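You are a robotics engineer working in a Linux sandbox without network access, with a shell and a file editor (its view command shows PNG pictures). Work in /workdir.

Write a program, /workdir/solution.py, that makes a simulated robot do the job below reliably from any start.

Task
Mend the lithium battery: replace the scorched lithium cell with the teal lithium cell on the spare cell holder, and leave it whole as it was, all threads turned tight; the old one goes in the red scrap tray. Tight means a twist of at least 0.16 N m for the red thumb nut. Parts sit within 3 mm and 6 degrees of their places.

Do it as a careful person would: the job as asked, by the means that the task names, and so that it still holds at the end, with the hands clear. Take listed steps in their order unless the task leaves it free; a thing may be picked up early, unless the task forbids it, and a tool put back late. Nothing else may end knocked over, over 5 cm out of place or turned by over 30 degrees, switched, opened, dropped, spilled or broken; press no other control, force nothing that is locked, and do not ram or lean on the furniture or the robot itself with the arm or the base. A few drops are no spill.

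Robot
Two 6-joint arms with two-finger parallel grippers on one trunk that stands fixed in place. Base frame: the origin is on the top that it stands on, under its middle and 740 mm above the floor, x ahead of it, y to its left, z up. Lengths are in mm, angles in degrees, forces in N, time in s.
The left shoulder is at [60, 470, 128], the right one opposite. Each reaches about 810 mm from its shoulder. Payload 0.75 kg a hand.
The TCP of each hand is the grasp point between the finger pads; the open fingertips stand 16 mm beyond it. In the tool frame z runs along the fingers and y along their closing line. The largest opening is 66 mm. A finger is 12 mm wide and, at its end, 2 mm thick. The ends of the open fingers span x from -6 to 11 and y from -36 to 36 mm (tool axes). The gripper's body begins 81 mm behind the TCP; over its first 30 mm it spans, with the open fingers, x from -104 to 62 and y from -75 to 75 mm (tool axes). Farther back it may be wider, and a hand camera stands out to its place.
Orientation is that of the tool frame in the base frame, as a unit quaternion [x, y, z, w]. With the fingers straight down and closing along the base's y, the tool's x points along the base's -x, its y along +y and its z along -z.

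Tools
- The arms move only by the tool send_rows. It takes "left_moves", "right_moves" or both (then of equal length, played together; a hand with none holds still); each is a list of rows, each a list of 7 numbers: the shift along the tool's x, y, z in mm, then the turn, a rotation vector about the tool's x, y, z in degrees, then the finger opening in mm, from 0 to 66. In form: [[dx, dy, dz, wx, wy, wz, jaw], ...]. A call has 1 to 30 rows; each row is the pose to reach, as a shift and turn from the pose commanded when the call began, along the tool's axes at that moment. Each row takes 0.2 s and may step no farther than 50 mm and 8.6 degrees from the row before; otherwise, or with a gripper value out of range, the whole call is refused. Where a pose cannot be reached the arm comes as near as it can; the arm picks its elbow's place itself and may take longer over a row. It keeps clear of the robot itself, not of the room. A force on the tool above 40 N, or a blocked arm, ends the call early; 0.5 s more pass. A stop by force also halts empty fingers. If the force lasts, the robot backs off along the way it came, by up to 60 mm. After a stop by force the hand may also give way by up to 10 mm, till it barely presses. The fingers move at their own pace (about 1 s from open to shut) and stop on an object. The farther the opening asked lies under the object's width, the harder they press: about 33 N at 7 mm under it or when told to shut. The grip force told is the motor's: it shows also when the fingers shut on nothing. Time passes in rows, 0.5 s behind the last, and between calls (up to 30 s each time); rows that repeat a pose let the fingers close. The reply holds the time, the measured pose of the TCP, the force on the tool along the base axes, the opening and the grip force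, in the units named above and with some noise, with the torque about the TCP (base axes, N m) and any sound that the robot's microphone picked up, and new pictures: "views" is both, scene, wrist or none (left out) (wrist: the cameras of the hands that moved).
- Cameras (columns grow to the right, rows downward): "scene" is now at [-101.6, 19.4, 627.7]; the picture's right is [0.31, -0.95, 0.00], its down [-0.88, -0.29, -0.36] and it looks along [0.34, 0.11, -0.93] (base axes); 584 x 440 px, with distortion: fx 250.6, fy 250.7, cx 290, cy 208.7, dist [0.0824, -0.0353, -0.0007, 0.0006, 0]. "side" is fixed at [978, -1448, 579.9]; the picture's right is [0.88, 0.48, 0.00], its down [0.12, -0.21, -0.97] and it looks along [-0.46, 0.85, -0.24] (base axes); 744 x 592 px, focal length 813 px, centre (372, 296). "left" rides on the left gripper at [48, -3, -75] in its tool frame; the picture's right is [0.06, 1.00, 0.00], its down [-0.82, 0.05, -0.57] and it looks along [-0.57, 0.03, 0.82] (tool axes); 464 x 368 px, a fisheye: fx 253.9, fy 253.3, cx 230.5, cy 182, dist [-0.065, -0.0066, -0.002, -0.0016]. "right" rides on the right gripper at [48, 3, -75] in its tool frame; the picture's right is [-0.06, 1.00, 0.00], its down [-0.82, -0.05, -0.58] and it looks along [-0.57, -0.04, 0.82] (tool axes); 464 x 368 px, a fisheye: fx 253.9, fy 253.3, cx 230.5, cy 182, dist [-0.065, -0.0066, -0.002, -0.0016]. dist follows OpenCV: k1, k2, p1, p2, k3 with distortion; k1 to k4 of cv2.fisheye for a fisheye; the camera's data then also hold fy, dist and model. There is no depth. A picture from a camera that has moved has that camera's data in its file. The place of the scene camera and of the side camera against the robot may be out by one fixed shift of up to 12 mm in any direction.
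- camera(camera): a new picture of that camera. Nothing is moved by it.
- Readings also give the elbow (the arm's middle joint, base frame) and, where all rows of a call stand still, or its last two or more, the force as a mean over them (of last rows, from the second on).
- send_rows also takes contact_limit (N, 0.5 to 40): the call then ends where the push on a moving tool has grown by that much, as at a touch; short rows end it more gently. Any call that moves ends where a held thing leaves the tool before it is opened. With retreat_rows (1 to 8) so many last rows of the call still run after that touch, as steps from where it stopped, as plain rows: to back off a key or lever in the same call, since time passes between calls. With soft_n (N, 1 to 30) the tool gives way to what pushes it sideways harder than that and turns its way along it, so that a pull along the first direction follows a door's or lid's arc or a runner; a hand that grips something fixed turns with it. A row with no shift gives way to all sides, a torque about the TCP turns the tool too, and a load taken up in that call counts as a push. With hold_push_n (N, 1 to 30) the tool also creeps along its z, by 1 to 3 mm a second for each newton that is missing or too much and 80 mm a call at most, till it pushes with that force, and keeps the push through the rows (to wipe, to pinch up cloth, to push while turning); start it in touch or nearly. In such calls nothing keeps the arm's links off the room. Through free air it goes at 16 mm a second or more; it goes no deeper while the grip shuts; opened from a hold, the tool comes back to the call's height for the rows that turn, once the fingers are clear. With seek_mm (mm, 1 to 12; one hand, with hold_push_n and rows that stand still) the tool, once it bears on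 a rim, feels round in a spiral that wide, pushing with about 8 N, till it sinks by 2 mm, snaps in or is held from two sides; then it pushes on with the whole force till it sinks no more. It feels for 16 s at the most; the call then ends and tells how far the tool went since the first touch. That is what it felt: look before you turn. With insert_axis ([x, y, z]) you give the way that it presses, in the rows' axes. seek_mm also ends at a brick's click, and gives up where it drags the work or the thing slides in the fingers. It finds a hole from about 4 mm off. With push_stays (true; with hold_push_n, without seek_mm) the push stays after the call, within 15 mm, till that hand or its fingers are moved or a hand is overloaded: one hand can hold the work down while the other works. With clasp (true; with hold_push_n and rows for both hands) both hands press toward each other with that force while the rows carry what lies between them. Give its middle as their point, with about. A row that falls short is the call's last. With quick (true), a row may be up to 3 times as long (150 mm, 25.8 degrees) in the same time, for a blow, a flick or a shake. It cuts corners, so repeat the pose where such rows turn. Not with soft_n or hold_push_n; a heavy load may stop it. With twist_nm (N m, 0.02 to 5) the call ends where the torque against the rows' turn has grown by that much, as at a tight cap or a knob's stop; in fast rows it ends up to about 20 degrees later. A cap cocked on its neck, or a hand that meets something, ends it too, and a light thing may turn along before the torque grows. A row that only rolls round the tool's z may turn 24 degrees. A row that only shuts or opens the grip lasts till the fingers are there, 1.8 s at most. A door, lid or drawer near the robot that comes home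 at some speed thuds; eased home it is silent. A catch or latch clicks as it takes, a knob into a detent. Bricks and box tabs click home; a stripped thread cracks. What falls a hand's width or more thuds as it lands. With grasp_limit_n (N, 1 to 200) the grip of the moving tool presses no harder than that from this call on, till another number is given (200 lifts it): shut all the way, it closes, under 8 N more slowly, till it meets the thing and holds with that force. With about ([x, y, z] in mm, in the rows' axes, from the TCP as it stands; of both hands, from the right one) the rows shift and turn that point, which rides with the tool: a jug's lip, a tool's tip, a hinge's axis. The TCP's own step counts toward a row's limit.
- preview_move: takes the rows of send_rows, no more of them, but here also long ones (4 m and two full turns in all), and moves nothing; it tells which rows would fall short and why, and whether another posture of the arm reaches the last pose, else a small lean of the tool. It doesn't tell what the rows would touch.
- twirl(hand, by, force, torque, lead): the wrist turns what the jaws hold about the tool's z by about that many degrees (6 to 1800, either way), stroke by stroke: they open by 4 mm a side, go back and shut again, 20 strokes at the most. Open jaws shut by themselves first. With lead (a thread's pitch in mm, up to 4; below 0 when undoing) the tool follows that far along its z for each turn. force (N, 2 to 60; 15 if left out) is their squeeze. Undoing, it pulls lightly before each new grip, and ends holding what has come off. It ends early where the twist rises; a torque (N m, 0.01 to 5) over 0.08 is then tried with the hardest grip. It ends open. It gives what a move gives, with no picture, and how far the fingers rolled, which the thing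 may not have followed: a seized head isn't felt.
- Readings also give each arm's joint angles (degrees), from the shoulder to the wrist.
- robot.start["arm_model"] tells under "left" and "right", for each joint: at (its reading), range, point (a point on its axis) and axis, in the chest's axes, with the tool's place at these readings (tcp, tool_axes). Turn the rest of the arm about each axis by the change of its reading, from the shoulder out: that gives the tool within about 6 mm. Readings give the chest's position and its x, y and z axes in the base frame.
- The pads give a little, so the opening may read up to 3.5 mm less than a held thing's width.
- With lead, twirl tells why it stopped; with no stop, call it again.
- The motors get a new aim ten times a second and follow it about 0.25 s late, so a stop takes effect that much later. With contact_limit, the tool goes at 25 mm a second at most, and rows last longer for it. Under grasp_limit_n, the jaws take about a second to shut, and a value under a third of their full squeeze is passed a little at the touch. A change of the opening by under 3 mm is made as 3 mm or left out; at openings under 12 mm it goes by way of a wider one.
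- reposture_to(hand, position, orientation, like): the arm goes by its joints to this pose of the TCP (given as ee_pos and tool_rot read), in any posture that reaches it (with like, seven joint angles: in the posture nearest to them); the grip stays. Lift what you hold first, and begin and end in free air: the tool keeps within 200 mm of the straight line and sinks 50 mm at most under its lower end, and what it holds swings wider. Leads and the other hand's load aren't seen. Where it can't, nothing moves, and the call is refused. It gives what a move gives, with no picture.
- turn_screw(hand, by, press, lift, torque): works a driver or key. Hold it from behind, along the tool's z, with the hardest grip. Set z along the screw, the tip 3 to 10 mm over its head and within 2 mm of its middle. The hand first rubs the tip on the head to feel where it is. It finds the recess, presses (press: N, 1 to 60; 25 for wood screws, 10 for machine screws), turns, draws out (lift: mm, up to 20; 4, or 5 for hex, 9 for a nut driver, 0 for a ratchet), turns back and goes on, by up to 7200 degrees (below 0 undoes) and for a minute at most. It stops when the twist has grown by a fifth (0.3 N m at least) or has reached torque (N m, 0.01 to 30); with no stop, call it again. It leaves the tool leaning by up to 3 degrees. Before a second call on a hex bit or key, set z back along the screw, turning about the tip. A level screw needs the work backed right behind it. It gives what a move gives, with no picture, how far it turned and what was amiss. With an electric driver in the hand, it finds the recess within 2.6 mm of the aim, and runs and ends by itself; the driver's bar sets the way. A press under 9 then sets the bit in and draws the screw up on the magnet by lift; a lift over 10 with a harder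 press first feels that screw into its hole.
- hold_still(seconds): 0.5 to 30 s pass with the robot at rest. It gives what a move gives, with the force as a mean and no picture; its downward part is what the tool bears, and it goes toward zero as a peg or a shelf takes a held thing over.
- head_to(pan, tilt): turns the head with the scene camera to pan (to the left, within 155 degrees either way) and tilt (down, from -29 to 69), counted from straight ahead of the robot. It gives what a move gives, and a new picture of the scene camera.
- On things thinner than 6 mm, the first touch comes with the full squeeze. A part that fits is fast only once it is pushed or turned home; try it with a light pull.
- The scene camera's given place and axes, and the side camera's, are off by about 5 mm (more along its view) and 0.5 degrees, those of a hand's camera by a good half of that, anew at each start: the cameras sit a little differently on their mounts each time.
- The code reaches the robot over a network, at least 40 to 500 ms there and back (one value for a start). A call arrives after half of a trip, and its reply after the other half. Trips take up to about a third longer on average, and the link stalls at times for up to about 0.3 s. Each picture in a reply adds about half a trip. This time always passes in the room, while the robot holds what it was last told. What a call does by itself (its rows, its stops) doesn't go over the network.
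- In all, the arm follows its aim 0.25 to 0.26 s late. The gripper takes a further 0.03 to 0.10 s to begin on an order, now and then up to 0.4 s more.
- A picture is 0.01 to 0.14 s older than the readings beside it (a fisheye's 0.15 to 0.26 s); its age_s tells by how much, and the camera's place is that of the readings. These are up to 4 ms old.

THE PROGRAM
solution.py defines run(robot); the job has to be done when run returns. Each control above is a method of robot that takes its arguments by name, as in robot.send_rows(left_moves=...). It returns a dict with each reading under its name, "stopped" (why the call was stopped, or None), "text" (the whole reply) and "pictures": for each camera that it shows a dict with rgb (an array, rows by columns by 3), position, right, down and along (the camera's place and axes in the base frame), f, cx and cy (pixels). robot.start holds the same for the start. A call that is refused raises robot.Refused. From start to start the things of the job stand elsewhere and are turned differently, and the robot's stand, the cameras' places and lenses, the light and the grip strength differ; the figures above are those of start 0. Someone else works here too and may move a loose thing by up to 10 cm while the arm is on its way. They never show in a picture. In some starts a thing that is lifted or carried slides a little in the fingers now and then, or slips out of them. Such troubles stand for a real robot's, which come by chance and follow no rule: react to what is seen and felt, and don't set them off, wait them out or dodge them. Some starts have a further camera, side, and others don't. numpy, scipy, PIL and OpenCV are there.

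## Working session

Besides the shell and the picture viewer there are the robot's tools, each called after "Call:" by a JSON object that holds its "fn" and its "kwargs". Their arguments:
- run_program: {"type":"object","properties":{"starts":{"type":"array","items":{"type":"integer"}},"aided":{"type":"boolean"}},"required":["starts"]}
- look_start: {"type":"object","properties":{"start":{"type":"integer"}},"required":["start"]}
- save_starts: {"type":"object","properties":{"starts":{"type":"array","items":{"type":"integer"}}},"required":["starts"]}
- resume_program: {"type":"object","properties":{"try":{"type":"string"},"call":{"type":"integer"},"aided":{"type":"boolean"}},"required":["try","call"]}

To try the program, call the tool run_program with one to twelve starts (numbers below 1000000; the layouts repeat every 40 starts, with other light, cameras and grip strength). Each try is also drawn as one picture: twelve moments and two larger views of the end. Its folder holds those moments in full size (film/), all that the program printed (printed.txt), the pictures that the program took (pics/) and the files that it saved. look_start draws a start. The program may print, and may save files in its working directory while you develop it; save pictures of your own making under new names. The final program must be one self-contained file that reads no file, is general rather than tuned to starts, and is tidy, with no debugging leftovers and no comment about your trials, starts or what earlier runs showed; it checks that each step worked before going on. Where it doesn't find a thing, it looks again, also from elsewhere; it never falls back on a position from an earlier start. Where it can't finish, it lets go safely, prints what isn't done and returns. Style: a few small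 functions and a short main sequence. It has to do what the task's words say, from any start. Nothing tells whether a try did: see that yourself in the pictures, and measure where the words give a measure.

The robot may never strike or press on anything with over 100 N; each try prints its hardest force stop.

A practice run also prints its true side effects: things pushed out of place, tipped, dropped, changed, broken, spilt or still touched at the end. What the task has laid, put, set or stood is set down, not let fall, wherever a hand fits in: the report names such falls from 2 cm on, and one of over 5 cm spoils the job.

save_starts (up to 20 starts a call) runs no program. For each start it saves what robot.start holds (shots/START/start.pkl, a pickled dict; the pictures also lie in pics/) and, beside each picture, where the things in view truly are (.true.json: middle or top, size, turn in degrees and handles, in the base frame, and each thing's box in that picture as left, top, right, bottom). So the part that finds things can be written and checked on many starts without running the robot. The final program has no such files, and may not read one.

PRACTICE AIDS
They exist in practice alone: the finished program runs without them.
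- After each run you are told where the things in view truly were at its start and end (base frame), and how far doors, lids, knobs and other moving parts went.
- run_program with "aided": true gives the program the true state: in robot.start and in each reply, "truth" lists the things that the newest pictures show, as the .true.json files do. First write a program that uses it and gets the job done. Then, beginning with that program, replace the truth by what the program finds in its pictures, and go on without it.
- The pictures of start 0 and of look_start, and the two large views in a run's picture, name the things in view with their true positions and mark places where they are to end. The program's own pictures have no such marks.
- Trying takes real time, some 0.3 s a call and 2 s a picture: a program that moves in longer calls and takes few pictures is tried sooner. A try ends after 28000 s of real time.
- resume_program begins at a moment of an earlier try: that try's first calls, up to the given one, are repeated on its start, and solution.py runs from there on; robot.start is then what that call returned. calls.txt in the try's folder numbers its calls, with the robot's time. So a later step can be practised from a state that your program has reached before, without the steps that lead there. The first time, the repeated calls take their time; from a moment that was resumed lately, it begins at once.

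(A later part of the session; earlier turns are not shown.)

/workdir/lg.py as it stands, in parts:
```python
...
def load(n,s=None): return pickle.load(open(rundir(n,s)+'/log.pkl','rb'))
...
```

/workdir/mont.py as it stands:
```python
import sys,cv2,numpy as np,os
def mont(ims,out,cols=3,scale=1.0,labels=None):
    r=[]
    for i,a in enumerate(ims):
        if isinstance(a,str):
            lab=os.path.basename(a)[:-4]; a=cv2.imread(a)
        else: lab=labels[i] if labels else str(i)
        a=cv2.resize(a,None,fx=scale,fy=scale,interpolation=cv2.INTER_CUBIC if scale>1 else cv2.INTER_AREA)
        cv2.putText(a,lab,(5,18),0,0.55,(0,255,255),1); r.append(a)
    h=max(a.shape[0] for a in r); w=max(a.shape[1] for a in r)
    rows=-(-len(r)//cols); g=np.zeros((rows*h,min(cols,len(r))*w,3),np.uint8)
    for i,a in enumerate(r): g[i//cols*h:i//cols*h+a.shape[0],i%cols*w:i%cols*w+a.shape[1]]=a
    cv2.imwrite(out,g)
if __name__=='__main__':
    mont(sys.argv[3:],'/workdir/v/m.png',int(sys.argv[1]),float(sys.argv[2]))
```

```bash
cd /workdir && cat src/job.py
```

```text
from arm import *
# ---------------------------------------------------------------- the job

BODY = np.r_[grid([-104, -60, -20, 20, 62], [-75, -38, 0, 38, 75], [-81]), [[62, 0, -62], [62, 0, -140], [62, 0, -200]]]
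FINGERS = np.array([(x, side * y, z) for side in (1, -1) for x, y, z in ((2, 2, 16), (2, 14, -10), (2, 40, -45))])
LYING = pose((-32.5, 0, 9), (0, 90, 0))


class Part:
    """A thing with its pose T, which is None while it sits at its seat in the battery.

    Its foot meets guides at the heights of the gates. It is taken at grip above the foot, where it has that width."""

    def __init__(self, name, shape, seat=(0, 0, 0), gates=(), grip=0, width=0):
        self.name, self.shape, self.seat, self.gates, self.grip, self.width = name, shape, pose(seat), gates, grip, width
        self.T, self.round, self.opening = None, shape[0, 0] > 0, width + 18


class Job:
    def __init__(self, robot):
        self.robot, self.arms, self.offset = robot, [Arm(robot, side) for side in ('left', 'right')], np.eye(4)
        self.cells = [Part('cell', CELL, (x, 0, 8), (73, 24), 54, 18) for x in SOCKETS]
        self.layers = [Part('hood', HOOD, (0, 0, 60), (104, 71), 32, 41), Part('board', BOARD, (0, 0, 73), (104,), 24, 18),
                       Part('spacer', SPACER, (0, 0, 64), (104, 73), 19, 30)]
        self.nuts = [Part('nut', NUT, (x, 0, 96), (104,), 18.5, 23) for x in (60, -60)]
        self.parts = self.cells + self.layers[::-1] + self.nuts
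        self.battery, self.tray, self.spare = Part('battery', BASE), Part('tray', TRAY), Part('spare cell', CELL, (0, 0, 8), (73, 24), 54, 18)
        self.restack()

    def restack(self):
        self.battery.shape = np.vstack([BASE] + [shifted(p.shape, p.seat[:3, 3]) for p in self.parts if p.T is None])

    def place(self, part):
        return self.battery.T @ part.seat if part.T is None else part.T

    def loose(self):
        """Everything that is known to stand on the bench by itself."""
        things = {self.battery, self.tray, self.spare, *self.parts} - {arm.held for arm in self.arms}
        return [thing for thing in things if thing.T is not None]

    # ------------------------------------------------------------ looking

    def clear_away(self, but=None):
        for arm in self.arms:
            if arm is not but and norm(gap(arm.home, arm.T)) > 60:
                arm.travel(arm.home)

    def survey(self, pan=0):
        """Maps the bench from the scene camera, with the arms out of its way."""
        self.clear_away()
        self.scene = View(self.robot.head_to(pan=pan, tilt=66)['pictures']['scene'])
        self.scene.T = self.offset @ self.scene.T
        self.bench = Bench(self.scene, [(thing.shape, thing.T) for thing in self.loose()])
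        REC.notes.append(('survey', len(REC.log) - 1, self.scene.T, [(thing.shape, thing.T) for thing in self.loose()]))  #DEV

    def search(self, thing):
        """Finds a thing anywhere on the bench, turning the head if need be."""
        cell = thing.shape[0, 6] == CELL[0, 6]
        rests = ((np.eye(4), 45), (LYING, 12)) if cell else ((np.eye(4), 16),)
        for pan in (0, 35, -35):
            self.survey(pan)
            allowed = self.bench.space[..., 25] > 0
            for other in self.loose():
                if other is not thing:
                    allowed &= covered(apply(other.T, corners(other.shape))) == 0
            score, T = max((find(self.scene, thing.shape, rest, ring, allowed) for rest, ring in rests), key=lambda found: found[0])
            print('search', thing.name, '%.2f' % score, T[:3, 3], 'lying' * int(T[2, 2] < .5))  #DEV
            if score > (.15 if cell else .6):
                if not thing.round:
                    T = self.scene.settle(thing.shape, T, 24, 90)[1]
                    T = T @ flat(0, 0, -T[2, 3], 180 * (thing.T is not None and T[:3, 0] @ thing.T[:3, 0] < 0))
                thing.T = T
                return
        raise Trouble('the %s is nowhere to be seen' % thing.name)

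    def sight(self, arm, part, reach):
        """Corrects the pose of a part, or of the battery that it sits in, from the hand's camera."""
        thing = self.battery if part.T is None else part
        REC.tag = 'sight %s %d' % (part.name, reach)  #DEV
        view, others = arm.view(), [(arm.held.shape, arm.T @ arm.hold)] if arm.held else []
        turn = 0 if thing.round and thing.T[2, 2] > .5 else reach / 2
        fits = [view.settle(thing.shape, thing.T, reach, turn, others)]
        fits += [view.settle(thing.shape, fits[0][1] @ flat(slot), 0, turn, others) for slot in (7, -7) if len(thing.shape) > 30 or thing is self.layers[0]]
        match, T = max(fits, key=lambda fit: fit[0])
        print('  ', REC.tag, thing.name, gap(T, thing.T)[[0, 1, 2, 5]], '%.2f' % match)  #DEV
        REC.notes.append(('fit', len(REC.log) - 1, thing.shape, thing.T, T, reach, turn, others, match))  #DEV
        if match < .45:
            raise Trouble('the %s is not where it was' % thing.name)
        thing.T = T

    def check_hold(self, arm):
        """Measures how the held part sits in the fingers."""
        REC.tag = 'hold ' + arm.held.name  #DEV
        part, view, others = arm.held, arm.view(), [(self.battery.shape, self.battery.T)]
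        match, T = view.fit(part.shape, arm.T @ arm.hold, arm.T, 3, 1, [5, 2, 4, 2, 5, 2], others)
        print('  ', REC.tag, to_vector(DOWN @ inv(arm.T) @ T), '%.2f' % match, arm.width)  #DEV
        REC.notes.append(('hold', len(REC.log) - 1, part.shape, arm.T @ arm.hold, T, others, match))  #DEV
        if match < .3 or abs(arm.width - part.width) > 5:
            raise Trouble('the %s is not in the hand as it should be' % part.name)
        arm.hold = inv(arm.T) @ T

    def calibrate(self, arm, doubt):
        """Learns an arm's errors by looking at the battery from several sides."""
        self.clear_away(arm)
        guess, sights = self.battery.T, []
        heading = self.best(arm, [arm.within_reach(guess @ flat(0, 0, 200, yaw) @ DOWN) for yaw in (0, 180)])
        heading = yaw_of(guess) + 180 * heading
        for swing, height, back in ((0, 206, 67), (0, 161, 57), (60, 196, 37), (-60, 196, 37), (0, 246, 105)):
            middle = self.battery.T[:3, 3]
            eye = arm.within_reach(flat(*middle[:2], height, heading + swing) @ pose((48 - back, 0, 0))) @ pose((-48, 0, 0))
            x, y, _ = middle - eye[:3, 3]
            arm.travel(flat(*eye[:3, 3], np.degrees(np.arctan2(y, x))) @ pose((48, 0, 0)) @ DOWN)
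            REC.tag = 'cal'  #DEV
            view, shape, slack = arm.view(), self.battery.shape, [30, 30, 10, 4, 4, 8]
            T = view.fit(shape, self.battery.T, raised(self.battery.T, 100), *((12, 4) if sights else (45, 10)), slack)[1]
            if not sights:
                tilted = [T @ pose((0, 0, 100), tilt) @ pose((0, 0, -100)) for tilt in grid(span(4.5, 4.5), span(4.5, 4.5), [0])]
                match, T = max((view.fit(shape, T, raised(T, 100), 3, 1, slack) for T in tilted), key=lambda fit: fit[0])
            match, T = view.fit(shape, T, T, 0, 0, slack)
            print('   cal', to_vector(inv(self.battery.T) @ T), '%.2f' % match)  #DEV
            if match < .45:
                raise Trouble('the battery is not where it was')
            sights.append((arm.q, inv(view.T) @ T, view.weight))
            self.battery.T = arm.calibrate(sights, guess, doubt)
        print(arm.side, *arm.cal)  #DEV

    def prepare(self):
        self.search(self.battery)
        seen = self.battery.T
        for arm, doubt in zip(sorted(self.arms, key=lambda arm: arm.excess(seen[:3, 3])), (20, 2)):
            arm.find_mount()
            self.calibrate(arm, doubt)
        self.offset = pose(self.battery.T[:3, 3] - seen[:3, 3]) @ self.offset
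        self.search(self.tray)
        self.search(self.spare)

    # ------------------------------------------------------------ choosing

    def best(self, arm, goals):
        """Which of these poses of the tool has most room and leaves the wrist near its middle."""
        angles = [None if arm.joints_for(arm.within_reach(raised(goal, 35))) is None else arm.joints_for(goal) for goal in goals]
        scores = [-999 if q is None else min(self.bench.room(apply(goal, BODY)), 30) - abs(q[[3, 5]]).sum() / 15
                  for goal, q in zip(goals, angles)]
        if max(scores) == -999:
            raise Trouble('the %s arm cannot reach %s' % (arm.side, goals[0][:3, 3].round()))
        return int(np.argmax(scores))

    def spot(self, arms, part, rest, holds):
        """A free place for the part at rest, which these arms reach and the first can serve with all the holds."""
        half = abs(apply(rest, corners(part.shape))).max(0)
        hand = np.r_[BODY, FINGERS + np.sign(FINGERS) * [0, part.opening / 2, 0]]
        points = np.vstack([grid(span(half[0], half[0] / 6), span(half[1], half[1]), [0])] + [apply(hold, hand) for hold in holds])
        options = grid(MAP[::3, 0, 0], MAP[0, ::3, 1], [0])
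        for arm in arms:
            options = options[(arm.excess(options + [0, 0, 90]) < 0) & (norm(options[:, :2] - arm.shoulder) > 230)]
        yaws, away = np.arange(0, 360, 20), options[:, :2] - arms[0].shoulder
        room = np.stack([self.bench.room(options[:, None] + apply(flat(yaw=yaw), points)) for yaw in yaws], 1)
        roll = abs((yaws - np.degrees(np.arctan2(away[:, 1:], away[:, :1])) + 180) % 360 - 180)
        score = np.minimum(room, 32) - roll / 40 - (norm(options - self.battery.T[:3, 3]) + norm(away))[:, None] / 60
        for i, j in zip(*np.unravel_index(np.argsort(-score, None)[:400], score.shape)):
            T = flat(*options[i], yaws[j])
            if room[i, j] > 6 and all(arms[0].joints_for(T @ hold, 12) is not None for hold in holds):
                print('   spot', part.name, options[i], yaws[j], room[i, j])  #DEV
                return T
        raise Trouble('there is no room to put the %s down' % part.name)

    # ------------------------------------------------------------ handling

    def approach(self, arm, part):
        """Brings the open fingers round a part."""
        def goal(above=0):
            return self.place(part) @ pose((0, 0, part.grip + above)) @ DOWN

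        self.clear_away(arm)
        turns = [flat(yaw=yaw) for yaw in ((0, 180) if part.T is None else range(0, 360, 20) if part.round else (0,))]
        turn = turns[self.best(arm, [turned(goal(), turn) for turn in turns])]
        if part.T is None:
            part.seat = part.seat @ turn
        else:
            part.T = part.T @ turn
        arm.jaw = 66
        arm.travel(goal() @ pose((25, 0, 0)))
        self.sight(arm, part, 25)
        arm.jaw = part.opening
        arm.move(arm.within_reach(goal(32)), 2.5)
        self.sight(arm, part, 5)
        arm.move(goal(14), 1.5, 12)
        if not arm.move(goal(), 1.5, 8) and norm(gap(goal(), arm.T)) > 3:
            raise Trouble('the fingers do not get round the %s' % part.name)

    def lift(self, arm, part):
        """Closes the fingers on a part and draws it straight up, off its guides."""
        arm.grip(0, grasp_limit_n=200)
        if abs(arm.width - part.width) > 5:
            raise Trouble('the fingers have missed the %s' % part.name)
        rise = 25 if part.T is not None else part.gates[0] + 8 - part.seat[2, 3]
        part.T = self.place(part)
        arm.held, arm.hold = part, inv(arm.T) @ part.T
        self.restack()
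        arm.step(raised(arm.T, rise), 6)
        self.check_hold(arm)

    def bring(self, part, target):
        """Takes a part with an arm that reaches the target too, passing it on by way of the bench if need be."""
        places = np.array([self.place(part)[:3, 3], target]) + [0, 0, part.grip + 30]
        places[0, 2] += (part.T is None) * 50
        arm = min(self.arms, key=lambda arm: arm.excess(places).max())
        if arm.excess(places).max() > 0:
            giver, arm = sorted(self.arms, key=lambda arm: arm.excess(places[0]))
            self.survey()
            self.approach(giver, part)
            self.lift(giver, part)
            self.park(giver, arm)
        self.approach(arm, part)
        self.lift(arm, part)
        return arm

    def let_go(self, arm, T):
        part, arm.held = arm.held, None
        part.T = T
        self.restack()
        arm.grip(part.opening)
        arm.step(arm.within_reach(raised(arm.T, 32)), 10)

    def set_down(self, arm, T):
        arm.travel(T @ inv(arm.hold))
        arm.move(raised(T, 20) @ inv(arm.hold), 4)
        self.check_hold(arm)
        arm.move(raised(T, 6) @ inv(arm.hold), 2.5, 8)
        arm.step(raised(T, -1) @ inv(arm.hold), 3)
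        self.let_go(arm, T)

    def park(self, *arms):
        arm, part = arms[0], arms[0].held
        self.set_down(arm, self.spot(arms, part, np.eye(4), [inv(arm.hold)]))
        self.sight(arm, part, 8)

    def lower(self, arm, seat, heights):
        """Lowers the held part past its gates; tells whether it got down."""
        for height in heights:
            def goal(above):
                return raised(seat, height + above - seat[2, 3] + self.battery.T[2, 3]) @ inv(arm.hold)

            depth = max(-8, arm.held.seat[2, 3] - 1 - height)
            arm.move(goal(4), .8, 6)
            before = to_vector(inv(seat) @ arm.T @ arm.hold)  #DEV
            arm.step(goal(depth), 2)
            print('   gate', height, before, to_vector(inv(seat) @ arm.T @ arm.hold), 'short %.1f' % -gap(goal(depth), arm.T)[2], arm.torques()[1:3])  #DEV
            if gap(goal(depth), arm.T)[2] < -3.5:
                return False
        return True

    def insert(self, arm, bottom):
        """Brings the held part over the battery and down its guides until its foot is at the bottom."""
        part = arm.held
        turns = [flat(yaw=yaw) for yaw in (0, 180)[:1 + part.round]]
        part.seat = part.seat @ turns[self.best(arm, [self.battery.T @ part.seat @ turn @ inv(arm.hold) for turn in turns])]

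        def above(aside, height):
            return self.battery.T @ part.seat @ pose((0, aside, height - part.seat[2, 3])) @ inv(arm.hold)

        aside = part.width + 6
        aside *= (1, -1)[self.best(arm, [arm.within_reach(above(aside, 114)), arm.within_reach(above(-aside, 114))])]
        arm.travel(above(aside, 114))
        self.sight(arm, self.battery, 25)
        for nudge in ((0, 0), (0, 0), (0, 1.3), (0, -1.3), (1.3, 0), (-1.3, 0)):
            arm.move(arm.within_reach(above(aside, 114)), 3)
            self.sight(arm, self.battery, 6)
            self.check_hold(arm)
            arm.move(arm.within_reach(above(0, 114)), 2)
            if self.lower(arm, self.battery.T @ part.seat @ flat(*nudge), part.gates + bottom):
                return
            arm.step(arm.within_reach(raised(arm.T, 114 - (arm.T @ arm.hold)[2, 3])), 6)
            self.check_hold(arm)
        raise Trouble('the %s does not go into its place' % part.name)

    def stroke(self, arm, nut, sense, pace=23.5, **options):
        """Winds the open hand back, centres it on the nut and turns that; gives the angle turned."""
        arm.roll(-sense * arm.leeway(-sense), nut.opening, views='wrist')
        REC.tag = 'stroke'  #DEV
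        match, T = arm.view().settle(NUT, nut.T, 4, 0)
        if match < .4:
            raise Trouble('the nut is not between the fingers')
        print('   off', gap(T, nut.T)[:3], apply(inv(arm.T), T[:3, 3]), end='')  #DEV
        nut.T = flat(*(T if norm(gap(T, nut.T)[:2]) > 2.5 else nut.T)[:2, 3], T[2, 3], yaw_of(arm.T @ DOWN))
        goal = raised(nut.T, nut.grip) @ DOWN
        if norm(gap(goal, arm.T)[:3]) > 2:
            arm.move(goal, 1.3)
        start = arm.q[5]
        arm.roll(sense * arm.leeway(sense), 0, pace, **options)
        print('   stroke %.0f z %.1f m %.2f w %.1f' % (arm.q[5] - start, nut.T[2, 3], match, arm.width), arm.reply['stopped'], '%.2f' % arm.torques()[5], REC.brief('nut', nut.T), REC.brief('base'))  #DEV
        return abs(arm.q[5] - start)

    # ------------------------------------------------------------ steps

    def remove(self, part):
        self.survey()
        arm = min(self.arms, key=lambda arm: arm.excess(self.place(part)[:3, 3]))
        self.approach(arm, part)
        if part in self.nuts:
            part.T, turned_by = self.place(part), 0
            while turned_by < 2200:
                turned_by += self.stroke(arm, part, -1, grasp_limit_n=20)
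            part.T = flat(*part.T[:3, 3], yaw_of(arm.T @ DOWN))
        self.lift(arm, part)
        self.park(arm)

    def refit(self, part):
        arm = self.bring(part, apply(self.battery.T, part.seat[:3, 3]) + [0, 0, 50 * (part is self.spare)])
        if part in self.nuts:
            self.insert(arm, ())
            self.screw_on(arm, part)
        else:
            self.insert(arm, (part.seat[2, 3],))
        self.let_go(arm, None)
        self.sight(arm, part, 5)

    def screw_on(self, arm, nut):
        nut.T, arm.held = arm.T @ arm.hold, None
        nut.T = flat(*nut.T[:3, 3])
        turned_by = 0
        while turned_by < 2800:
            turned_by += self.stroke(arm, nut, 1, 23.5 if turned_by < 1200 else 10, grasp_limit_n=25, twist_nm=.25)
            if arm.reply['stopped']:
                break
        arm.held = nut

    def pick_out(self):
        """Finds the scorched cell in the opened battery."""
        arm = min(self.arms, key=lambda arm: arm.excess(self.battery.T[:3, 3]))
        self.clear_away(arm)
        goals = [arm.within_reach(self.battery.T @ flat(0, 0, 150, yaw) @ DOWN) for yaw in (90, -90)]
        arm.jaw = 66
        arm.travel(goals[self.best(arm, goals)] @ pose((45, 0, 0)))
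        self.sight(arm, self.battery, 25)
        view, greens = arm.view(), []
        for cell in self.cells:
            pixels = view.pixels(apply(inv(view.T) @ self.place(cell), grid([-3, 0, 3], [0], [25, 35, 45])))
            greens.append(-np.median(tint(view.sample(pixels))[:, 0]))
        print('greens', np.array(greens))  #DEV
        if np.sort(greens)[1] - min(greens) < .3:
            raise Trouble('no cell looks scorched')
        self.old = self.cells[int(np.argmin(greens))]
        self.old.name, self.old.shape, self.spare.seat = 'scorched cell', SCORCHED, self.old.seat
        self.parts.insert(0, self.spare)
        self.restack()

    def scrap(self):
        """Lays the scorched cell into the tray."""
        self.search(self.tray)
        arm = self.bring(self.old, self.tray.T[:3, 3])
        goals = [arm.within_reach(self.tray.T @ flat(0, 0, 190, yaw) @ pose((-30, 0, 0)) @ DOWN) for yaw in range(0, 360, 30)]
        arm.travel(goals[self.best(arm, goals)])
        self.sight(arm, self.tray, 30)
        poses = [self.tray.T @ flat(yaw=yaw) @ pose((25, 0, 12), (0, -55, 0)) for yaw in range(0, 360, 20)]
        self.set_down(arm, poses[self.best(arm, [T @ inv(arm.hold) for T in poses])])
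        REC.tag = 'scrapped'  #DEV
        arm.view()
        arm.travel(goals[self.best(arm, goals)])
        arm.view()


def turned(T, turn):
    return frame(T[:3, 3], turn[:3, :3] @ T[:3, :3])


def steps(job):
    return ([(job.prepare,)] + [(job.remove, part) for part in job.nuts + job.layers] + [(job.pick_out,), (job.scrap,)]
            + [(job.refit, part) for part in [job.spare] + job.layers[::-1] + job.nuts] + [(job.clear_away,)])


def run(robot):
    job, first = Job(robot), 0
    job, first = restore(robot, job)  #DEV
    for index, (step, *arguments) in list(enumerate(steps(job)))[first:]:
        state(job, index, step, arguments)  #DEV
        step(*arguments)
```

```bash
cd /workdir && cat src/rec.py mk.py mkres.py show.py t11.py; head -c 600 src/saved.py; ls runs
```

```text
import pickle as _pickle, traceback as _tb, base64 as _b64
np.set_printoptions(precision=1, suppress=True, linewidth=200)
class Recorder:
    def __init__(s, robot):
        s.r, s.start, s.Refused, s.log, s.notes = robot, robot.start, robot.Refused, [], []
        s.log.append(('start', {}, s.lean(robot.start))); s.tag = ''; s.last = robot.start; s.true = robot.start.get('truth', []); s.base = SAVED['call'] if SAVED else 0
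    def lean(s, rep):
        rep = dict(rep)
        rep['pictures'] = {k: {a: (cv2.imencode('.png', b)[1] if a == 'rgb' else b) for a, b in p.items()} for k, p in rep.get('pictures', {}).items()}
        return rep
    def brief(s, name, near=None):
        L = [t for t in s.true if name in t['name'] and 'centre' in t]
        if not L: return ''
        t = min(L, key=lambda t: 0 if near is None else norm(np.array(t['centre'][:2]) - near[:2, 3]))
        return '%s %s y%s t%s' % (t['centre'][:2], t['foot_top_z'][0], t.get('yaw'), t.get('tilt'))
    def __getattr__(s, name):
        def call(**k):
            rep = getattr(s.r, name)(**k)
            s.log.append((name, k, s.lean(rep))); s.last = rep
            if rep.get('pictures') and 'truth' in rep: s.true = rep['truth']
            for l in rep['text'].split('\n'):
                if 'sound' in l or 'heard' in l: print('   SOUND', l)
            return rep
        return call
def _freeze(x, parts):
    if isinstance(x, Part):
        if x not in parts: parts.append(x)
        return ('#part', parts.index(x))
    if isinstance(x, list): return [_freeze(y, parts) for y in x]
    return x
def _thaw(x, parts):
    if isinstance(x, tuple) and len(x) == 2 and isinstance(x[0], str) and x[0] == '#part': return parts[x[1]]
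    if isinstance(x, list): return [_thaw(y, parts) for y in x]
    return x
def state(job, index, step, arguments):
    parts = []
    d = dict(call=REC.base + len(REC.log) - 1, index=index, job={k: _freeze(v, parts) for k, v in job.__dict__.items() if k not in ('robot', 'arms', 'scene', 'bench')},
             arms=[{k: _freeze(v, parts) for k, v in a.__dict__.items() if k not in ('robot', 'reply')} for a in job.arms])
    d['parts'] = [p.__dict__ for p in parts]
    if hasattr(job, 'bench'): d['space'] = np.clip(job.bench.space, -120, 120).astype(np.int8)
    REC.notes.append(('state', len(REC.log) - 1, _pickle.dumps(d)))
    print('== %d %s %s call %d t=%.0f' % (index, step.__name__, [getattr(a, 'name', a) for a in arguments], d['call'], REC.last['time']))
def restore(robot, job):
    if not SAVED: return job, 0
    parts = [Part.__new__(Part) for _ in SAVED['parts']]
    for p, d in zip(parts, SAVED['parts']): p.__dict__.update(d)
    job.__dict__.update({k: _thaw(v, parts) for k, v in SAVED['job'].items()})
    for a, d in zip(job.arms, SAVED['arms']): a.__dict__.update({k: _thaw(v, parts) for k, v in d.items()})
    if 'space' in SAVED: job.bench = Bench.__new__(Bench); job.bench.space = SAVED['space'].astype(np.float32)
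    return job, SAVED['index']
_run = run
def run(robot):
    global REC
    REC = Recorder(robot)
    try:
        _run(REC)
    except BaseException:
        print(_tb.format_exc()[-900:])
    finally:
        _pickle.dump((REC.log, REC.notes), open('log.pkl', 'wb'))
import sys,re
args=[a for a in sys.argv[1:] if a!='-final']; out=''
for f in args:
    s=open('/workdir/src/'+f+'.py').read()
    out+=re.sub(r'(?m)^from \w+ import \*\n','',s)
if '-final' in sys.argv: out=''.join(l for l in out.splitlines(True) if '#DEV' not in l).rstrip()+'\n'
open('/workdir/solution.py','w').write(out)
import sys,base64,zlib,os
from lg import *
if len(sys.argv)>1:
    n,s,index=map(int,sys.argv[1:4])
    log,notes=load(n,s)
    d=[d for d in (pickle.loads(x[2]) for x in notes if x[0]=='state') if d['index']==index][0]
    open('src/saved.py','w').write('import pickle as _p, base64 as _b, zlib as _z\nSAVED=_p.loads(_z.decompress(_b.b64decode(%r)))\n'%base64.b64encode(zlib.compress(pickle.dumps(d),9)).decode())
    print('resume',os.path.basename(rundir(n,s)),'call',d['call'])
else: open('src/saved.py','w').write('SAVED=None\n')
os.system('python3 mk.py geo vis parts scene arm job saved rec; python3 -m py_compile solution.py; wc -c solution.py')
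import sys
from lg import *
from vis import *
from parts import *
n,s=int(sys.argv[1]),int(sys.argv[2]); tags=sys.argv[3].split(','); sel=eval('np.s_[%s]'%sys.argv[4]) if len(sys.argv)>4 else np.s_[:]
cols=int(sys.argv[5]) if len(sys.argv)>5 else 4; sc=float(sys.argv[6]) if len(sys.argv)>6 else 1
log,notes=load(n,s); V=[v for v in views(n,None,s) if any(v.tag.startswith(t) for t in tags)][sel]; ims=[]
for v in V:
    for x in notes:
        if x[1]==v.i and x[0]=='fit': v.settle(x[2],x[4],0,0,x[7])
        if x[1]==v.i and x[0]=='hold': v.fit(x[2],x[4],v.tool,0,0,[1]*6,x[5])
    ims.append(dots(v,2))
import os
if os.path.exists('v/m.png'): os.remove('v/m.png')
mont(ims,'v/m.png',cols,sc/2,['%d %s'%(v.i,v.tag) for v in V])
from lg import *
from arm import *
import types
def getarm(n,s,index,side):
    log,notes=load(n,s)
    d=[d for d in (pickle.loads(x[2]) for x in notes if x[0]=='state') if d['index']==index][0]
    a=Arm.__new__(Arm); a.__dict__.update([x for x in d['arms'] if x['side']==side][0]); return a,log,notes,d
if __name__=='__main__':
  for s,side,lo,hi in ((62,'left',70,112),(76,'right',70,100)):
    a,log,notes,d=getarm(16,s,2,side); V={v.i:v for v in views(16,'stroke',s)}
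    N=None
    for i in range(lo,hi):
        a.read(log[i][2]); line='%d %-28s T %s tilt %s q %s w %.0f'%(i,str({k:v for k,v in log[i][1].items() if 'moves' not in k}),a.T[:3,3],np.degrees(a.T[:2,2]),a.q,a.width)
        if i in V:
            m,N=V[i].settle(NUT,flat(*a.T[:2,3],a.T[2,3]-18.5),4,0); line+=' nut %s in tool %s'%(N[:3,3],apply(inv(a.T),apply(N,(0,0,9))))
        print(line)
import pickle as _p, base64 as _b, zlib as _z
SAVED=_p.loads(_z.decompress(_b.b64decode('eNrsnXl8VdXV/lFBqaB1Fi1VVKxYUVFwquiNUx2wVmvfjnZAxaJ1RNTa+rbW1/YViBAgEIYACSHMBBIghDDcQAIECBDmeaaMWigv9rWv/NrfXnuvfe8555577rl3IUV8/EM+It/cdc/Ze61nn3XWw7sN+/3p5gb6n//MbZXd8JmOL76Y22FmdqPnX362029yO5yRfdoLrzydS//v9Feee+71Tl1zsy96+Y2XXn37hl8880qXTje89MaLXZ/v2KVLx7dzs5v+okunZ155+fWuXd54pmtu39zsRvpP5maf8fKz5o/0ze3Q4E+5953ydO5/534vt1WHUzo07NDwz7mdv5Ld6Nmub7/aiaBTn7s9t9sH5v+fln1K+9zHHnvskX+pf/S/OjTomvt0t/veNTEfijTw/FPVredlv2vUIMv9u44/907rO+ZdfUFVA99/En9esj+Xq8LIbvRMpxdffD33Z+rqNLrq1Y5duqqvp75N8w6n6H+fqv992p9zO2Wf/mL003_start2
004_start18
004_start7
005_start9
006_start35
007_start35
008_start35
009_start36
010_start36
011_start22
011_start28
011_start36
012_start22
012_start28
012_start36
013_start36
014_start36
015_start36
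016_start62
016_start76
017_start76
```

```bash
cd /workdir && cat lg.py; cat runs/017_start76/printed.txt | tail -120 | cut -c1-220; ls runs/017_start76
```

```text
import sys,pickle,glob; sys.path[:0]=['/workdir/src','/workdir']
import numpy as np, cv2
np.set_printoptions(precision=2, suppress=True, linewidth=200)
def rundir(n,s=None):
    return sorted(glob.glob('/workdir/runs/%03d_start%s'%(n,'*' if s is None else s)))[0]
def load(n,s=None): return pickle.load(open(rundir(n,s)+'/log.pkl','rb'))
def pic(log,i,cam):
    p=dict(log[i][2]['pictures'][cam]); p['rgb']=cv2.imdecode(p['rgb'],1); return p
from mont import mont
def views(n,tag=None,s=None):
    from vis import View
    log,notes=load(n,s); out=[]
    for x in notes:
        if x[0]=='view' and (tag is None or x[3].startswith(tag)):
            v=View(pic(log,x[1],x[2]),x[4]); v.tag,v.tool,v.mount,v.mask,v.i,v.rep,v.side=x[3],x[5],x[6],x[7],x[1],log[x[1]][2],x[2]; out.append(v)
    return out
def bgr(v,mask=False):
    im=v.rgb[:,:,::-1].copy()
    if mask:
        c,_=cv2.findContours(v.mask,cv2.RETR_LIST,cv2.CHAIN_APPROX_NONE); cv2.drawContours(im,c,-1,(255,255,0),1)
    return im
def dots(v,s=2):
    from geo import apply
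    img=cv2.resize(bgr(v),None,fx=s,fy=s,interpolation=cv2.INTER_CUBIC)
    if hasattr(v,'last'):
        P,T,w=v.last
        for u,k in zip(v.pixels(apply(T,P)),w): cv2.circle(img,tuple(np.round(((u+.5)*s-.5)*16).astype(int)),14,(0,255,255) if k>.5 else (255,0,255),-1,cv2.LINE_AA,4)
    return img
== 7 scrap [] call 188 t=476
search tray 0.89 [264. 176.   0.] 
   sight scorched cell 25 battery [-0.8 -1.1  0.4  1.6] 0.83
   sight scorched cell 5 battery [ 0.5 -0.2 -0.4 -0. ] 0.80
   hold scorched cell [  0.2  -0.1 -56.5  -0.5   0.6  -0. ] 0.69 16.6
   sight tray 30 tray [-4.5 -2.4  0.3  1.1] 0.86
   hold scorched cell [  0.   -0.6 -57.2  -0.9   1.1  -0. ] 0.61 16.6
   STOP None ['left hand out of reach, approached as far as the arm can: row 5 (row 5: joint 4 at its end (1 is at the shoulder); short by 2.0 mm and 7.0 degrees)']
   STOP None ['left hand out of reach, approached as far as the arm can: row 4 (row 4: joint 4 at its end (1 is at the shoulder); short by 1.0 mm and 3.0 degrees)']
   STOP None ['left hand out of reach, approached as far as the arm can: row 6 (row 6: joint 6 at its end (1 is at the shoulder); short by 2.0 mm and 4.0 degrees)']
== 8 refit ['spare cell'] call 228 t=564
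   sight spare cell 25 spare cell [ 8.  -0.8 -0.2 -0. ] 0.50
   sight spare cell 5 spare cell [ 0.8 -0.6 -1.   0. ] 0.53
   hold spare cell [  1.1   0.2 -54.6   0.7   0.6   0.1] 0.67 16.8
   sight battery 25 battery [-0.4  1.2  0.6 -1.6] 0.81
   sight battery 6 battery [ 0.1  0.1 -0.3  0. ] 0.88
   hold spare cell [  0.9  -0.4 -54.2   0.3   0.6   0.1] 0.82 16.8
   gate 73 [ 0.3 -0.6 69.2 -0.3 -0.3  0.1] [-0.6  0.1 58.4 -0.1 -0.1 -0. ] short 1.4 [-0.  -1.2]
   gate 24 [ 0.2 -0.4 20.6 -0.   0.  -0.2] [ 0.5 -0.8  9.4 -0.3 -0.3 -0.2] short 1.3 [-0.8 -0.3]
   gate 8.0 [ 0.6 -0.8  3.9 -0.2 -0.2  0. ] [ 0.7 -0.9  0.7 -0.2 -0.2 -0.1] short 1.7 [ 0.9 -1.2]
   sight spare cell 5 battery [ 0.7  0.1 -0.6 -0. ] 0.87
== 9 refit ['spacer'] call 265 t=628
   sight spacer 25 spacer [-0.6  0.1  1.3  0. ] 0.98
   sight spacer 5 spacer [ 0.9  0.1 -1.2 -0. ] 0.97
   hold spacer [ -0.7  -0.2 -19.    0.2  -0.8  -0.2] 0.94 29.1
   sight battery 25 battery [-0.6 -0.4  0.2  0.1] 0.82
   sight battery 6 battery [-0.1 -0.   0.1 -0.1] 0.82
   hold spacer [ -0.8  -0.2 -19.    0.4  -0.7  -0.2] 0.89 29.1
   gate 104 [-0.   0.6 43.9 -0.1 -0.1 -0.1] [ 0.7 -0.2 34.9 -0.3 -0.4 -0.1] short 2.9 [-0.2  0.7]
   gate 73 [ 0.1 -0.4 12.7 -0.1 -0.3  0. ] [ 0.  -0.3  2.8 -0.1 -0.1 -0. ] short 1.8 [-0.  1.]
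   gate 64.0 [-0.  -0.4  3.7  0.  -0.1  0. ] [ 0.2 -0.3  0.4 -0.2 -0.3  0. ] short 1.4 [ 0.2 -1.3]
   sight spacer 5 battery [ 0.2 -0.  -0.5  0.1] 1.00
== 10 refit ['board'] call 297 t=686
   sight board 25 board [-0.5  0.   0.6  0.2] 0.93
   sight board 5 board [ 0.6 -0.3 -0.1 -0.3] 0.93
   hold board [ -0.   -0.1 -24.9  -0.3   0.3  -0.1] 0.83 16.8
   sight battery 25 battery [-0.1  0.1  0.1 -0. ] 0.99
   sight battery 6 battery [ 0.3 -0.  -0.1 -0. ] 0.96
   hold board [ -0.2  -0.2 -24.4  -0.4   0.7  -0. ] 0.87 16.8
   gate 104 [ 0.5 -0.2 35.8  0.1 -0.1 -0.2] [-0.5 -0.4 21.8 -0.   0.3  0.2] short -1.2 [-0.8  1.8]
   gate 73.0 [ 0.2 -0.5  3.4 -0.1 -0.   0. ] [ 0.2 -0.6  1.6 -0.4 -0.3  0. ] short 2.6 [0.2 1.1]
   sight board 5 battery [0.1 0.9 0.6 0. ] 0.86
== 11 refit ['hood'] call 325 t=731
   sight hood 25 hood [-0.9 -0.2  0.5 -0.1] 0.73
   sight hood 5 hood [ 1.1  0.1 -0.1  0.1] 0.96
   hold hood [ -0.1  -0.1 -34.    0.1   0.1   0.1] 0.93 41.0
   sight battery 25 battery [-0.2 -0.4  0.   0.3] 0.92
   sight battery 6 battery [ 0.1  0.  -0.4 -0.2] 0.98
   hold hood [ -0.4  -0.  -36.    0.1   0.7   0.1] 0.89 41.0
   gate 104 [ 0.1  0.5 47.8 -0.   0.   0.3] [ 0.8 -0.3 40.4 -0.2 -0.3  0. ] short 4.4 [-0.8 -0.2]
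   hold hood [ -0.4  -0.1 -36.    0.1   0.7   0. ] 0.98 41.0
   sight battery 6 battery [-0.1 -0.  -0.4 -0. ] 0.90
   hold hood [ -0.4  -0.  -36.    0.1   0.7   0. ] 0.89 41.0
   gate 104 [-0.3 -0.1 47.3  0.   0.  -0.1] [ 0.8 -0.3 38.3 -0.  -0.2 -0.1] short 2.3 [ 0.  -0.7]
   gate 71 [-0.2  0.2 15.   0.1  0.1 -0.1] [ 0.4 -0.3  4.   0.   0.  -0. ] short 1.0 [-0.5  0.3]
   gate 60.0 [ 0.4 -0.3  3.9  0.   0.  -0. ] [ 0.5 -0.3  0.9 -0.1 -0.2 -0. ] short 1.9 [0.  1.6]
   sight hood 5 battery [0.5 0.5 0.7 0.1] 0.91
== 12 refit ['nut'] call 370 t=807
   sight nut 25 nut [-1.4  0.4 -0.3 -0. ] 1.00
   sight nut 5 nut [ 1.5 -0.2 -0.3  0. ] 0.96
   hold nut [ -0.4   0.2 -17.9  -0.    1.3  -0. ] 0.97 22.7
   sight battery 25 battery [-0.4 -1.5 -0.7  1.6] 0.74
   sight battery 6 battery [ 0.5 -0.3  0.4  0.1] 0.66
   hold nut [ -0.4   0.2 -17.8   0.2   0.9  -0. ] 0.76 22.7
   gate 104 [ 0.2  0.4 11.8  0.1  0.3 -0.1] [ 4.   0.9  6.6 -0.1 -0.9  0.1] short 6.6 [2.7 4.1]
   hold nut [  0.4   0.3 -19.4   0.2   2.9  -0. ] 0.44 22.6
   sight battery 6 battery [-0.2  0.1 -0.2  0. ] 0.65
   hold nut [  0.4   0.3 -19.8  -0.    5.1  -0. ] 0.51 22.6
   gate 104 [ 0.7 -0.2 11.8 -0.1 -0.3 -0. ] [ 1.5 -0.1  6.4  0.1 -0.7  0.1] short 6.3 [1.1 3.2]
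   hold nut [ -0.2   0.3 -19.4  -0.1   7.6   0. ] 0.56 22.4
   sight battery 6 battery [ 0.  -0.2 -0.3 -0. ] 0.67
   hold nut [ -1.    0.2 -18.4  -0.3  10.2   0. ] 0.65 22.4
   gate 104 [-0.1 -0.3 12.3  0.  -0.2 -0.3] [ 0.7 -0.7  3.9 -0.2 -0.5 -0. ] short 3.9 [-0.3 -1.7]
   hold nut [ -2.1   0.1 -16.6  -0.1  10.1   0. ] 0.88 22.4
   sight battery 6 battery [-0.2  0.  -0.6 -0.3] 0.74
   hold nut [ -2.4   0.1 -16.2  -0.2  10.1   0. ] 0.80 22.4
   gate 104 [-0.5 -0.1 11.7 -0.  -0.2  0. ] [ 2.5 -0.1  8.8 -0.1 -1.2  0.1] short 8.8 [2.1 3.3]
   hold nut [ -2.2   0.2 -16.8  -0.2  14.5   0. ] 0.61 22.2
   sight battery 6 battery [ 0.2 -0.3  0.2  0.1] 0.71
   hold nut [ -2.9   0.1 -15.8  -0.2  16.5   0. ] 0.69 22.2
   gate 104 [-0.2 -0.2 11.8 -0.2 -0.4  0. ] [-0.7  0.6  5.5 -0.1 -0.4  0.3] short 5.4 [2.6 1.3]
   hold nut [ -4.1   0.2 -14.2  -0.1  17.1   0. ] 0.82 22.2
   sight battery 6 battery [-0.3  0.9  0.2  0.1] 0.71
   hold nut [ -4.7   0.2 -13.4  -0.1  18.7   0. ] 0.86 22.2
   gate 104 [ 0.1  0.5 11.9 -0.1 -0.5  0.1] [-0.5  0.6  6.6 -0.1 -0.4 -0.4] short 6.6 [2.3 0.8]
   hold nut [ -5.5   0.1 -12.2  -0.1  20.4   0. ] 0.86 22.2
Traceback (most recent call last):
  File "solution.py", line 1059, in run
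    _run(REC)
    ~~~~^^^^^
  File "solution.py", line 999, in run
    step(*arguments)
    ~~~~^^^^^^^^^^^^
  File "solution.py", line 933, in refit
    self.insert(arm, ())
    ~~~~~~~~~~~^^^^^^^^^
  File "solution.py", line 897, in insert
    raise Trouble('the %s does not go into its place' % part.name)
<run_path>.Trouble: the nut does not go into its place

calls.txt
film
film.png
log.pkl
pics
printed.txt
solution.py
```

View /workdir/start0/pics/000_scene.png

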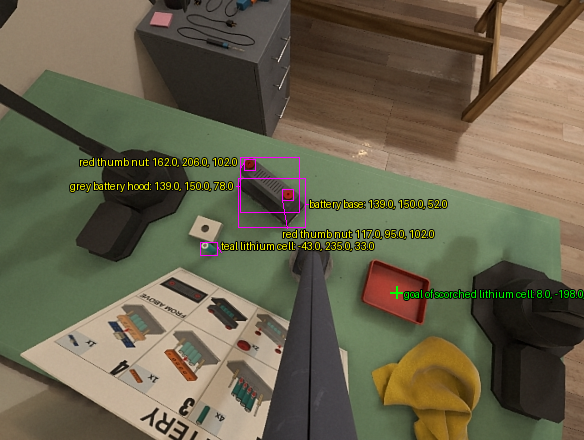

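```bash
cd /workdir && python3 - <<'E'
from lg import *
log,notes=load(17,76)
for i in range(len(log)-1,0,-1):
    if log[i][2].get('pictures') and 'truth' in log[i][2]:
        for t in log[i][2]['truth']: print(t)
        print(log[i][2]['text']); break
E
grep -n "twirl" -l src/*.py old/src_ctx1/*.py 2>/dev/null; cat src/exp8.py src/exp7.py | cut -c1-200
```

```text
{'name': 'battery base', 'centre': [199.0, -34.0, 52.0], 'size': [174.0, 74.0, 104.0], 'yaw': -69.0, 'tilt': 0, 'foot_top_z': [0.0, 104.0]}
{'name': 'teal lithium cell', 'centre': [187.0, -5.0, 41.0], 'size': [18.0, 18.0, 65.0], 'yaw': -69.0, 'tilt': 0, 'foot_top_z': [8.0, 73.0]}
{'name': 'teal lithium cell', 'centre': [195.0, -24.0, 41.0], 'size': [18.0, 18.0, 65.0], 'yaw': -69.0, 'tilt': 0, 'foot_top_z': [8.0, 73.0]}
{'name': 'teal lithium cell', 'centre': [202.0, -44.0, 41.0], 'size': [18.0, 18.0, 65.0], 'yaw': 154.0, 'tilt': 0, 'foot_top_z': [8.0, 73.0]}
{'name': 'teal lithium cell', 'centre': [210.0, -64.0, 41.0], 'size': [18.0, 18.0, 65.0], 'yaw': -69.0, 'tilt': 0, 'foot_top_z': [8.0, 73.0]}
{'name': 'orange cell spacer', 'centre': [199.0, -35.0, 71.0], 'size': [140.0, 30.0, 13.0], 'yaw': -69.0, 'tilt': 0, 'foot_top_z': [64.0, 77.0]}
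{'name': 'blue contact board', 'centre': [199.0, -34.0, 82.0], 'size': [140.0, 28.0, 18.0], 'yaw': -69.0, 'tilt': 0, 'foot_top_z': [73.0, 91.0]}
{'name': 'grey battery hood', 'centre': [199.0, -34.0, 78.0], 'size': [154.0, 42.0, 36.0], 'yaw': -69.0, 'tilt': 0, 'foot_top_z': [60.0, 96.0]}
{'name': 'red thumb nut', 'centre': [178.0, 21.0, 114.0], 'size': [24.0, 24.0, 13.0], 'yaw': -145.0, 'tilt': 0, 'foot_top_z': [107.0, 120.0]}
{'name': 'red thumb nut', 'centre': [94.0, -238.0, 7.0], 'size': [24.0, 24.0, 13.0], 'yaw': -154.0, 'tilt': 0, 'foot_top_z': [0.0, 13.0]}
{'name': 'scorched lithium cell', 'centre': [241.0, 160.0, 13.0], 'size': [18.0, 18.0, 65.0], 'yaw': -155.0, 'tilt': 90, 'foot_top_z': [1.0, 26.0]}
{'name': 'red scrap tray', 'top': [251.0, 167.0, 4.0], 'size': [124.0, 94.0], 'yaw': -86.0}
{'name': 'red scrap tray', 'centre': [251.0, 167.0, 14.0], 'size': [130.0, 100.0, 28.0], 'yaw': -86.0, 'tilt': 0, 'foot_top_z': [0.0, 28.0]}
{'name': 'battery leaflet', 'centre': [460.0, -123.0, 133.0], 'size': [420.0, 193.0, 265.0], 'yaw': -84.0, 'tilt': 0, 'foot_top_z': [0.0, 265.0]}
{'name': 'spare cell holder', 'centre': [261.0, -262.0, 11.0], 'size': [64.0, 52.0, 22.0], 'yaw': -92.0, 'tilt': 0, 'foot_top_z': [0.0, 22.0]}
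{'name': 'yellow polishing cloth', 'centre': [423.0, 310.0, 18.0], 'corners': [[304.0, 306.0, 16.0], [414.0, 184.0, 1.0], [524.0, 334.0, 3.0], [486.0, 381.0, 14.0]], 'top_z': 63.0, 'own_corners': [[497.0, 290.0, 1.0], [512.0, 374.0, 7.0], [339.0, 287.0, 1.0], [414.0, 184.0, 1.0]], 'lies_open': 0.29}
time: 926.8
left_ee_pos: [175.0, 17.3, 119.7]
left_tool_rot: [0.568, 0.806, -0.085, 0.145]
left_wrist_force: [0.7, -1.7, -3.6]
left_mean force: [0.31, -0.97, -4.06]
left_moment: [-0.14, 0.03, -0.01]
left_width: 22.2
left_grip_force: 33.0
left_joint angles: [77.4, 11.8, 0.0, 98.0, -5.0, 51.4, 9.4]
left_elbow: [86.0, 353.0, 409.9]
right_ee_pos: [219.6, -380.4, 331.0]
right_tool_rot: [-0.174, 0.985, 0.005, -0.007]
right_wrist_force: [-0.7, -0.6, 0.3]
right_mean force: [-0.54, 0.03, -0.11]
right_moment: [-0.04, -0.03, 0.01]
right_width: 59.0
right_grip_force: 0.1
right_joint angles: [28.5, -29.0, 0.0, 97.2, 0.8, 112.4, 8.7]
right_elbow: [-22.0, -515.0, 419.1]
left joints allow a turn about the tool's z of: [180.0, -160.0]
chest position: [0.0, -0.0, 127.9]
chest axes: [[1.0, 0.0, 0.0], [0.0, 1.0, 0.0], [0.0, 0.0, 1.0]]
head pan, tilt: [0.0, 66.1]
def grab(a,shape,P,tz,jaw,tag):
    a.jaw=jaw; G=raised(P,tz)@DOWN; a.move(raised(G,45),4)
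    v=snapshot(a,tag+' hover'); T,m=v.fit(shape,P,15,6,[9,9,2,.7,.7,4]); print('found',to_vector(inv(P)@T),m); P=level(T,(T[2,3]+P[2,3])/2)
    G=raised(P,tz)@DOWN; a.move(raised(G,14),1.5); a.move(G,1.5,8); a.grip(0,grasp_limit_n=200); H=inv(a.T)@P; a.step(raised(a.T,12),6)
    return in_hand(a,shape,H,tag)
def in_hand(a,shape,H,tag):
    v=snapshot(a,tag+' held'); T,m=v.fit(shape,a.T@H,3,1,[5,3,4,2,4,2]); H=inv(a.T)@T; print('   in hand',to_vector(DOWN@H),'%.2f'%m,a.width); return H
def peek(a,shape,H,B,stack,z,side=1):
    a.move(B@pose((0,28*side,z))@inv(H),3); v=snapshot(a,'peek'); T,m=v.fit(stack,B,8,3,[9,9,2,.7,.7,4],[(shape,a.T@H)])
    print('peek',to_vector(inv(B)@T),'%.2f'%m); return T
def rel(a,H,B): return to_vector(inv(B)@a.T@H)
def run(robot):
    arms,k=restore(robot); a=arms['right']; B=k['B']; y0=yaw_of(B)
    stack=np.vstack([mBASE]+[moved(mCELL,x,8) for x in SOCKETS])
    P=raised(B,64); a.move(raised(P,100)@DOWN,10)
    H=grab(a,mSPACER,P,19,45,'spacer'); a.step(raised(a.T,20),6); a.step(raised(a.T,25),6); H=in_hand(a,mSPACER,H,'spacer')
    for side in (1,-1,1): T=peek(a,mSPACER,H,B,stack,112,side)
    B=flat(*apply(T,(0,0,90))[:2],0,yaw_of(T)); state(arms,B=B,H=H)
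    for dx,dy,dyaw in ((0,0,0),(1,0,0),(-1,0,0),(0,1,0),(0,-1,0),(2,0,0),(-2,0,0),(0,2,0),(0,-2,0),(0,0,1),(0,0,-1),(0,3,0),(3,0,0)):
        G=B@flat(dx,dy,0,dyaw); a.move(raised(G,108)@inv(H),.8,8); r0=rel(a,H,B); a.step(raised(G,93)@inv(H),2); r1=rel(a,H,B); print((dx,dy,dyaw),r0,r1,a.torques()); H1=in_hand(a,mSPACER,H,'down'); p
        a.step(raised(a.T,112-r1[2]),6); H=in_hand(a,mSPACER,H1,'up'); T=peek(a,mSPACER,H,B,stack,112); B=flat(*apply(T,(0,0,90))[:2],0,yaw_of(T))
def tour(a,B,z,tag):
    y0=yaw_of(B)
    for dy,h,ang in ((0,60,22),(0,30,22),(45,40,15),(90,40,20),(90,30,38),(-45,40,15),(-90,40,20),(-90,30,38),(0,100,22)):
        G=over(a,apply(B,(0,0,z)),y0+dy,h,ang)
        if a.joints_for(G) is not None: a.move(G,10); snapshot(a,tag)
def run(robot):
    arms,k=restore(robot); a=arms['right']; B=k['B']; y0=yaw_of(B); k=-1
    for name,z,foot,P in (('board',97,73,(105,-290)),('spacer',80,64,(110,-170+400))):
        if name=='spacer': P=(215,-410)
        G=B@pose((0,0,z))@DOWN; a.jaw=45; a.move(raised(G,40),1.5); snapshot(a,name+' hover'); a.move(G,1.2,8); snapshot(a,name+' open'); a.grip(0,grasp_limit_n=200); tell(a,name+' grip'); snapshot(a,
        for h in (5,10,16,24,35,60): a.step(raised(G,h),6); snapshot(a,name+' held'); print(h,a.T[2,3]-z,brief(name),brief('base'))
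        P=flat(*P,z-foot,y0)@DOWN
        a.move(raised(P,140),10); snapshot(a,name+' held'); a.move(raised(P,15),3); a.step(P,6); tell(a,'park'); a.grip(66); a.move(raised(P,60)); snapshot(a,'parked '+name); print(brief(name))
        for dy,h,ang in ((60,60,30),(90,50,35)):
            G=over(a,P[:3,3]*[1,1,0],y0+dy,h+20,ang)
            if a.joints_for(G) is not None: a.move(G,10); snapshot(a,'parked '+name)
        a.move(raised(P,150),10)
        tour(a,B,96,'under '+name); state(arms,B=B)
```

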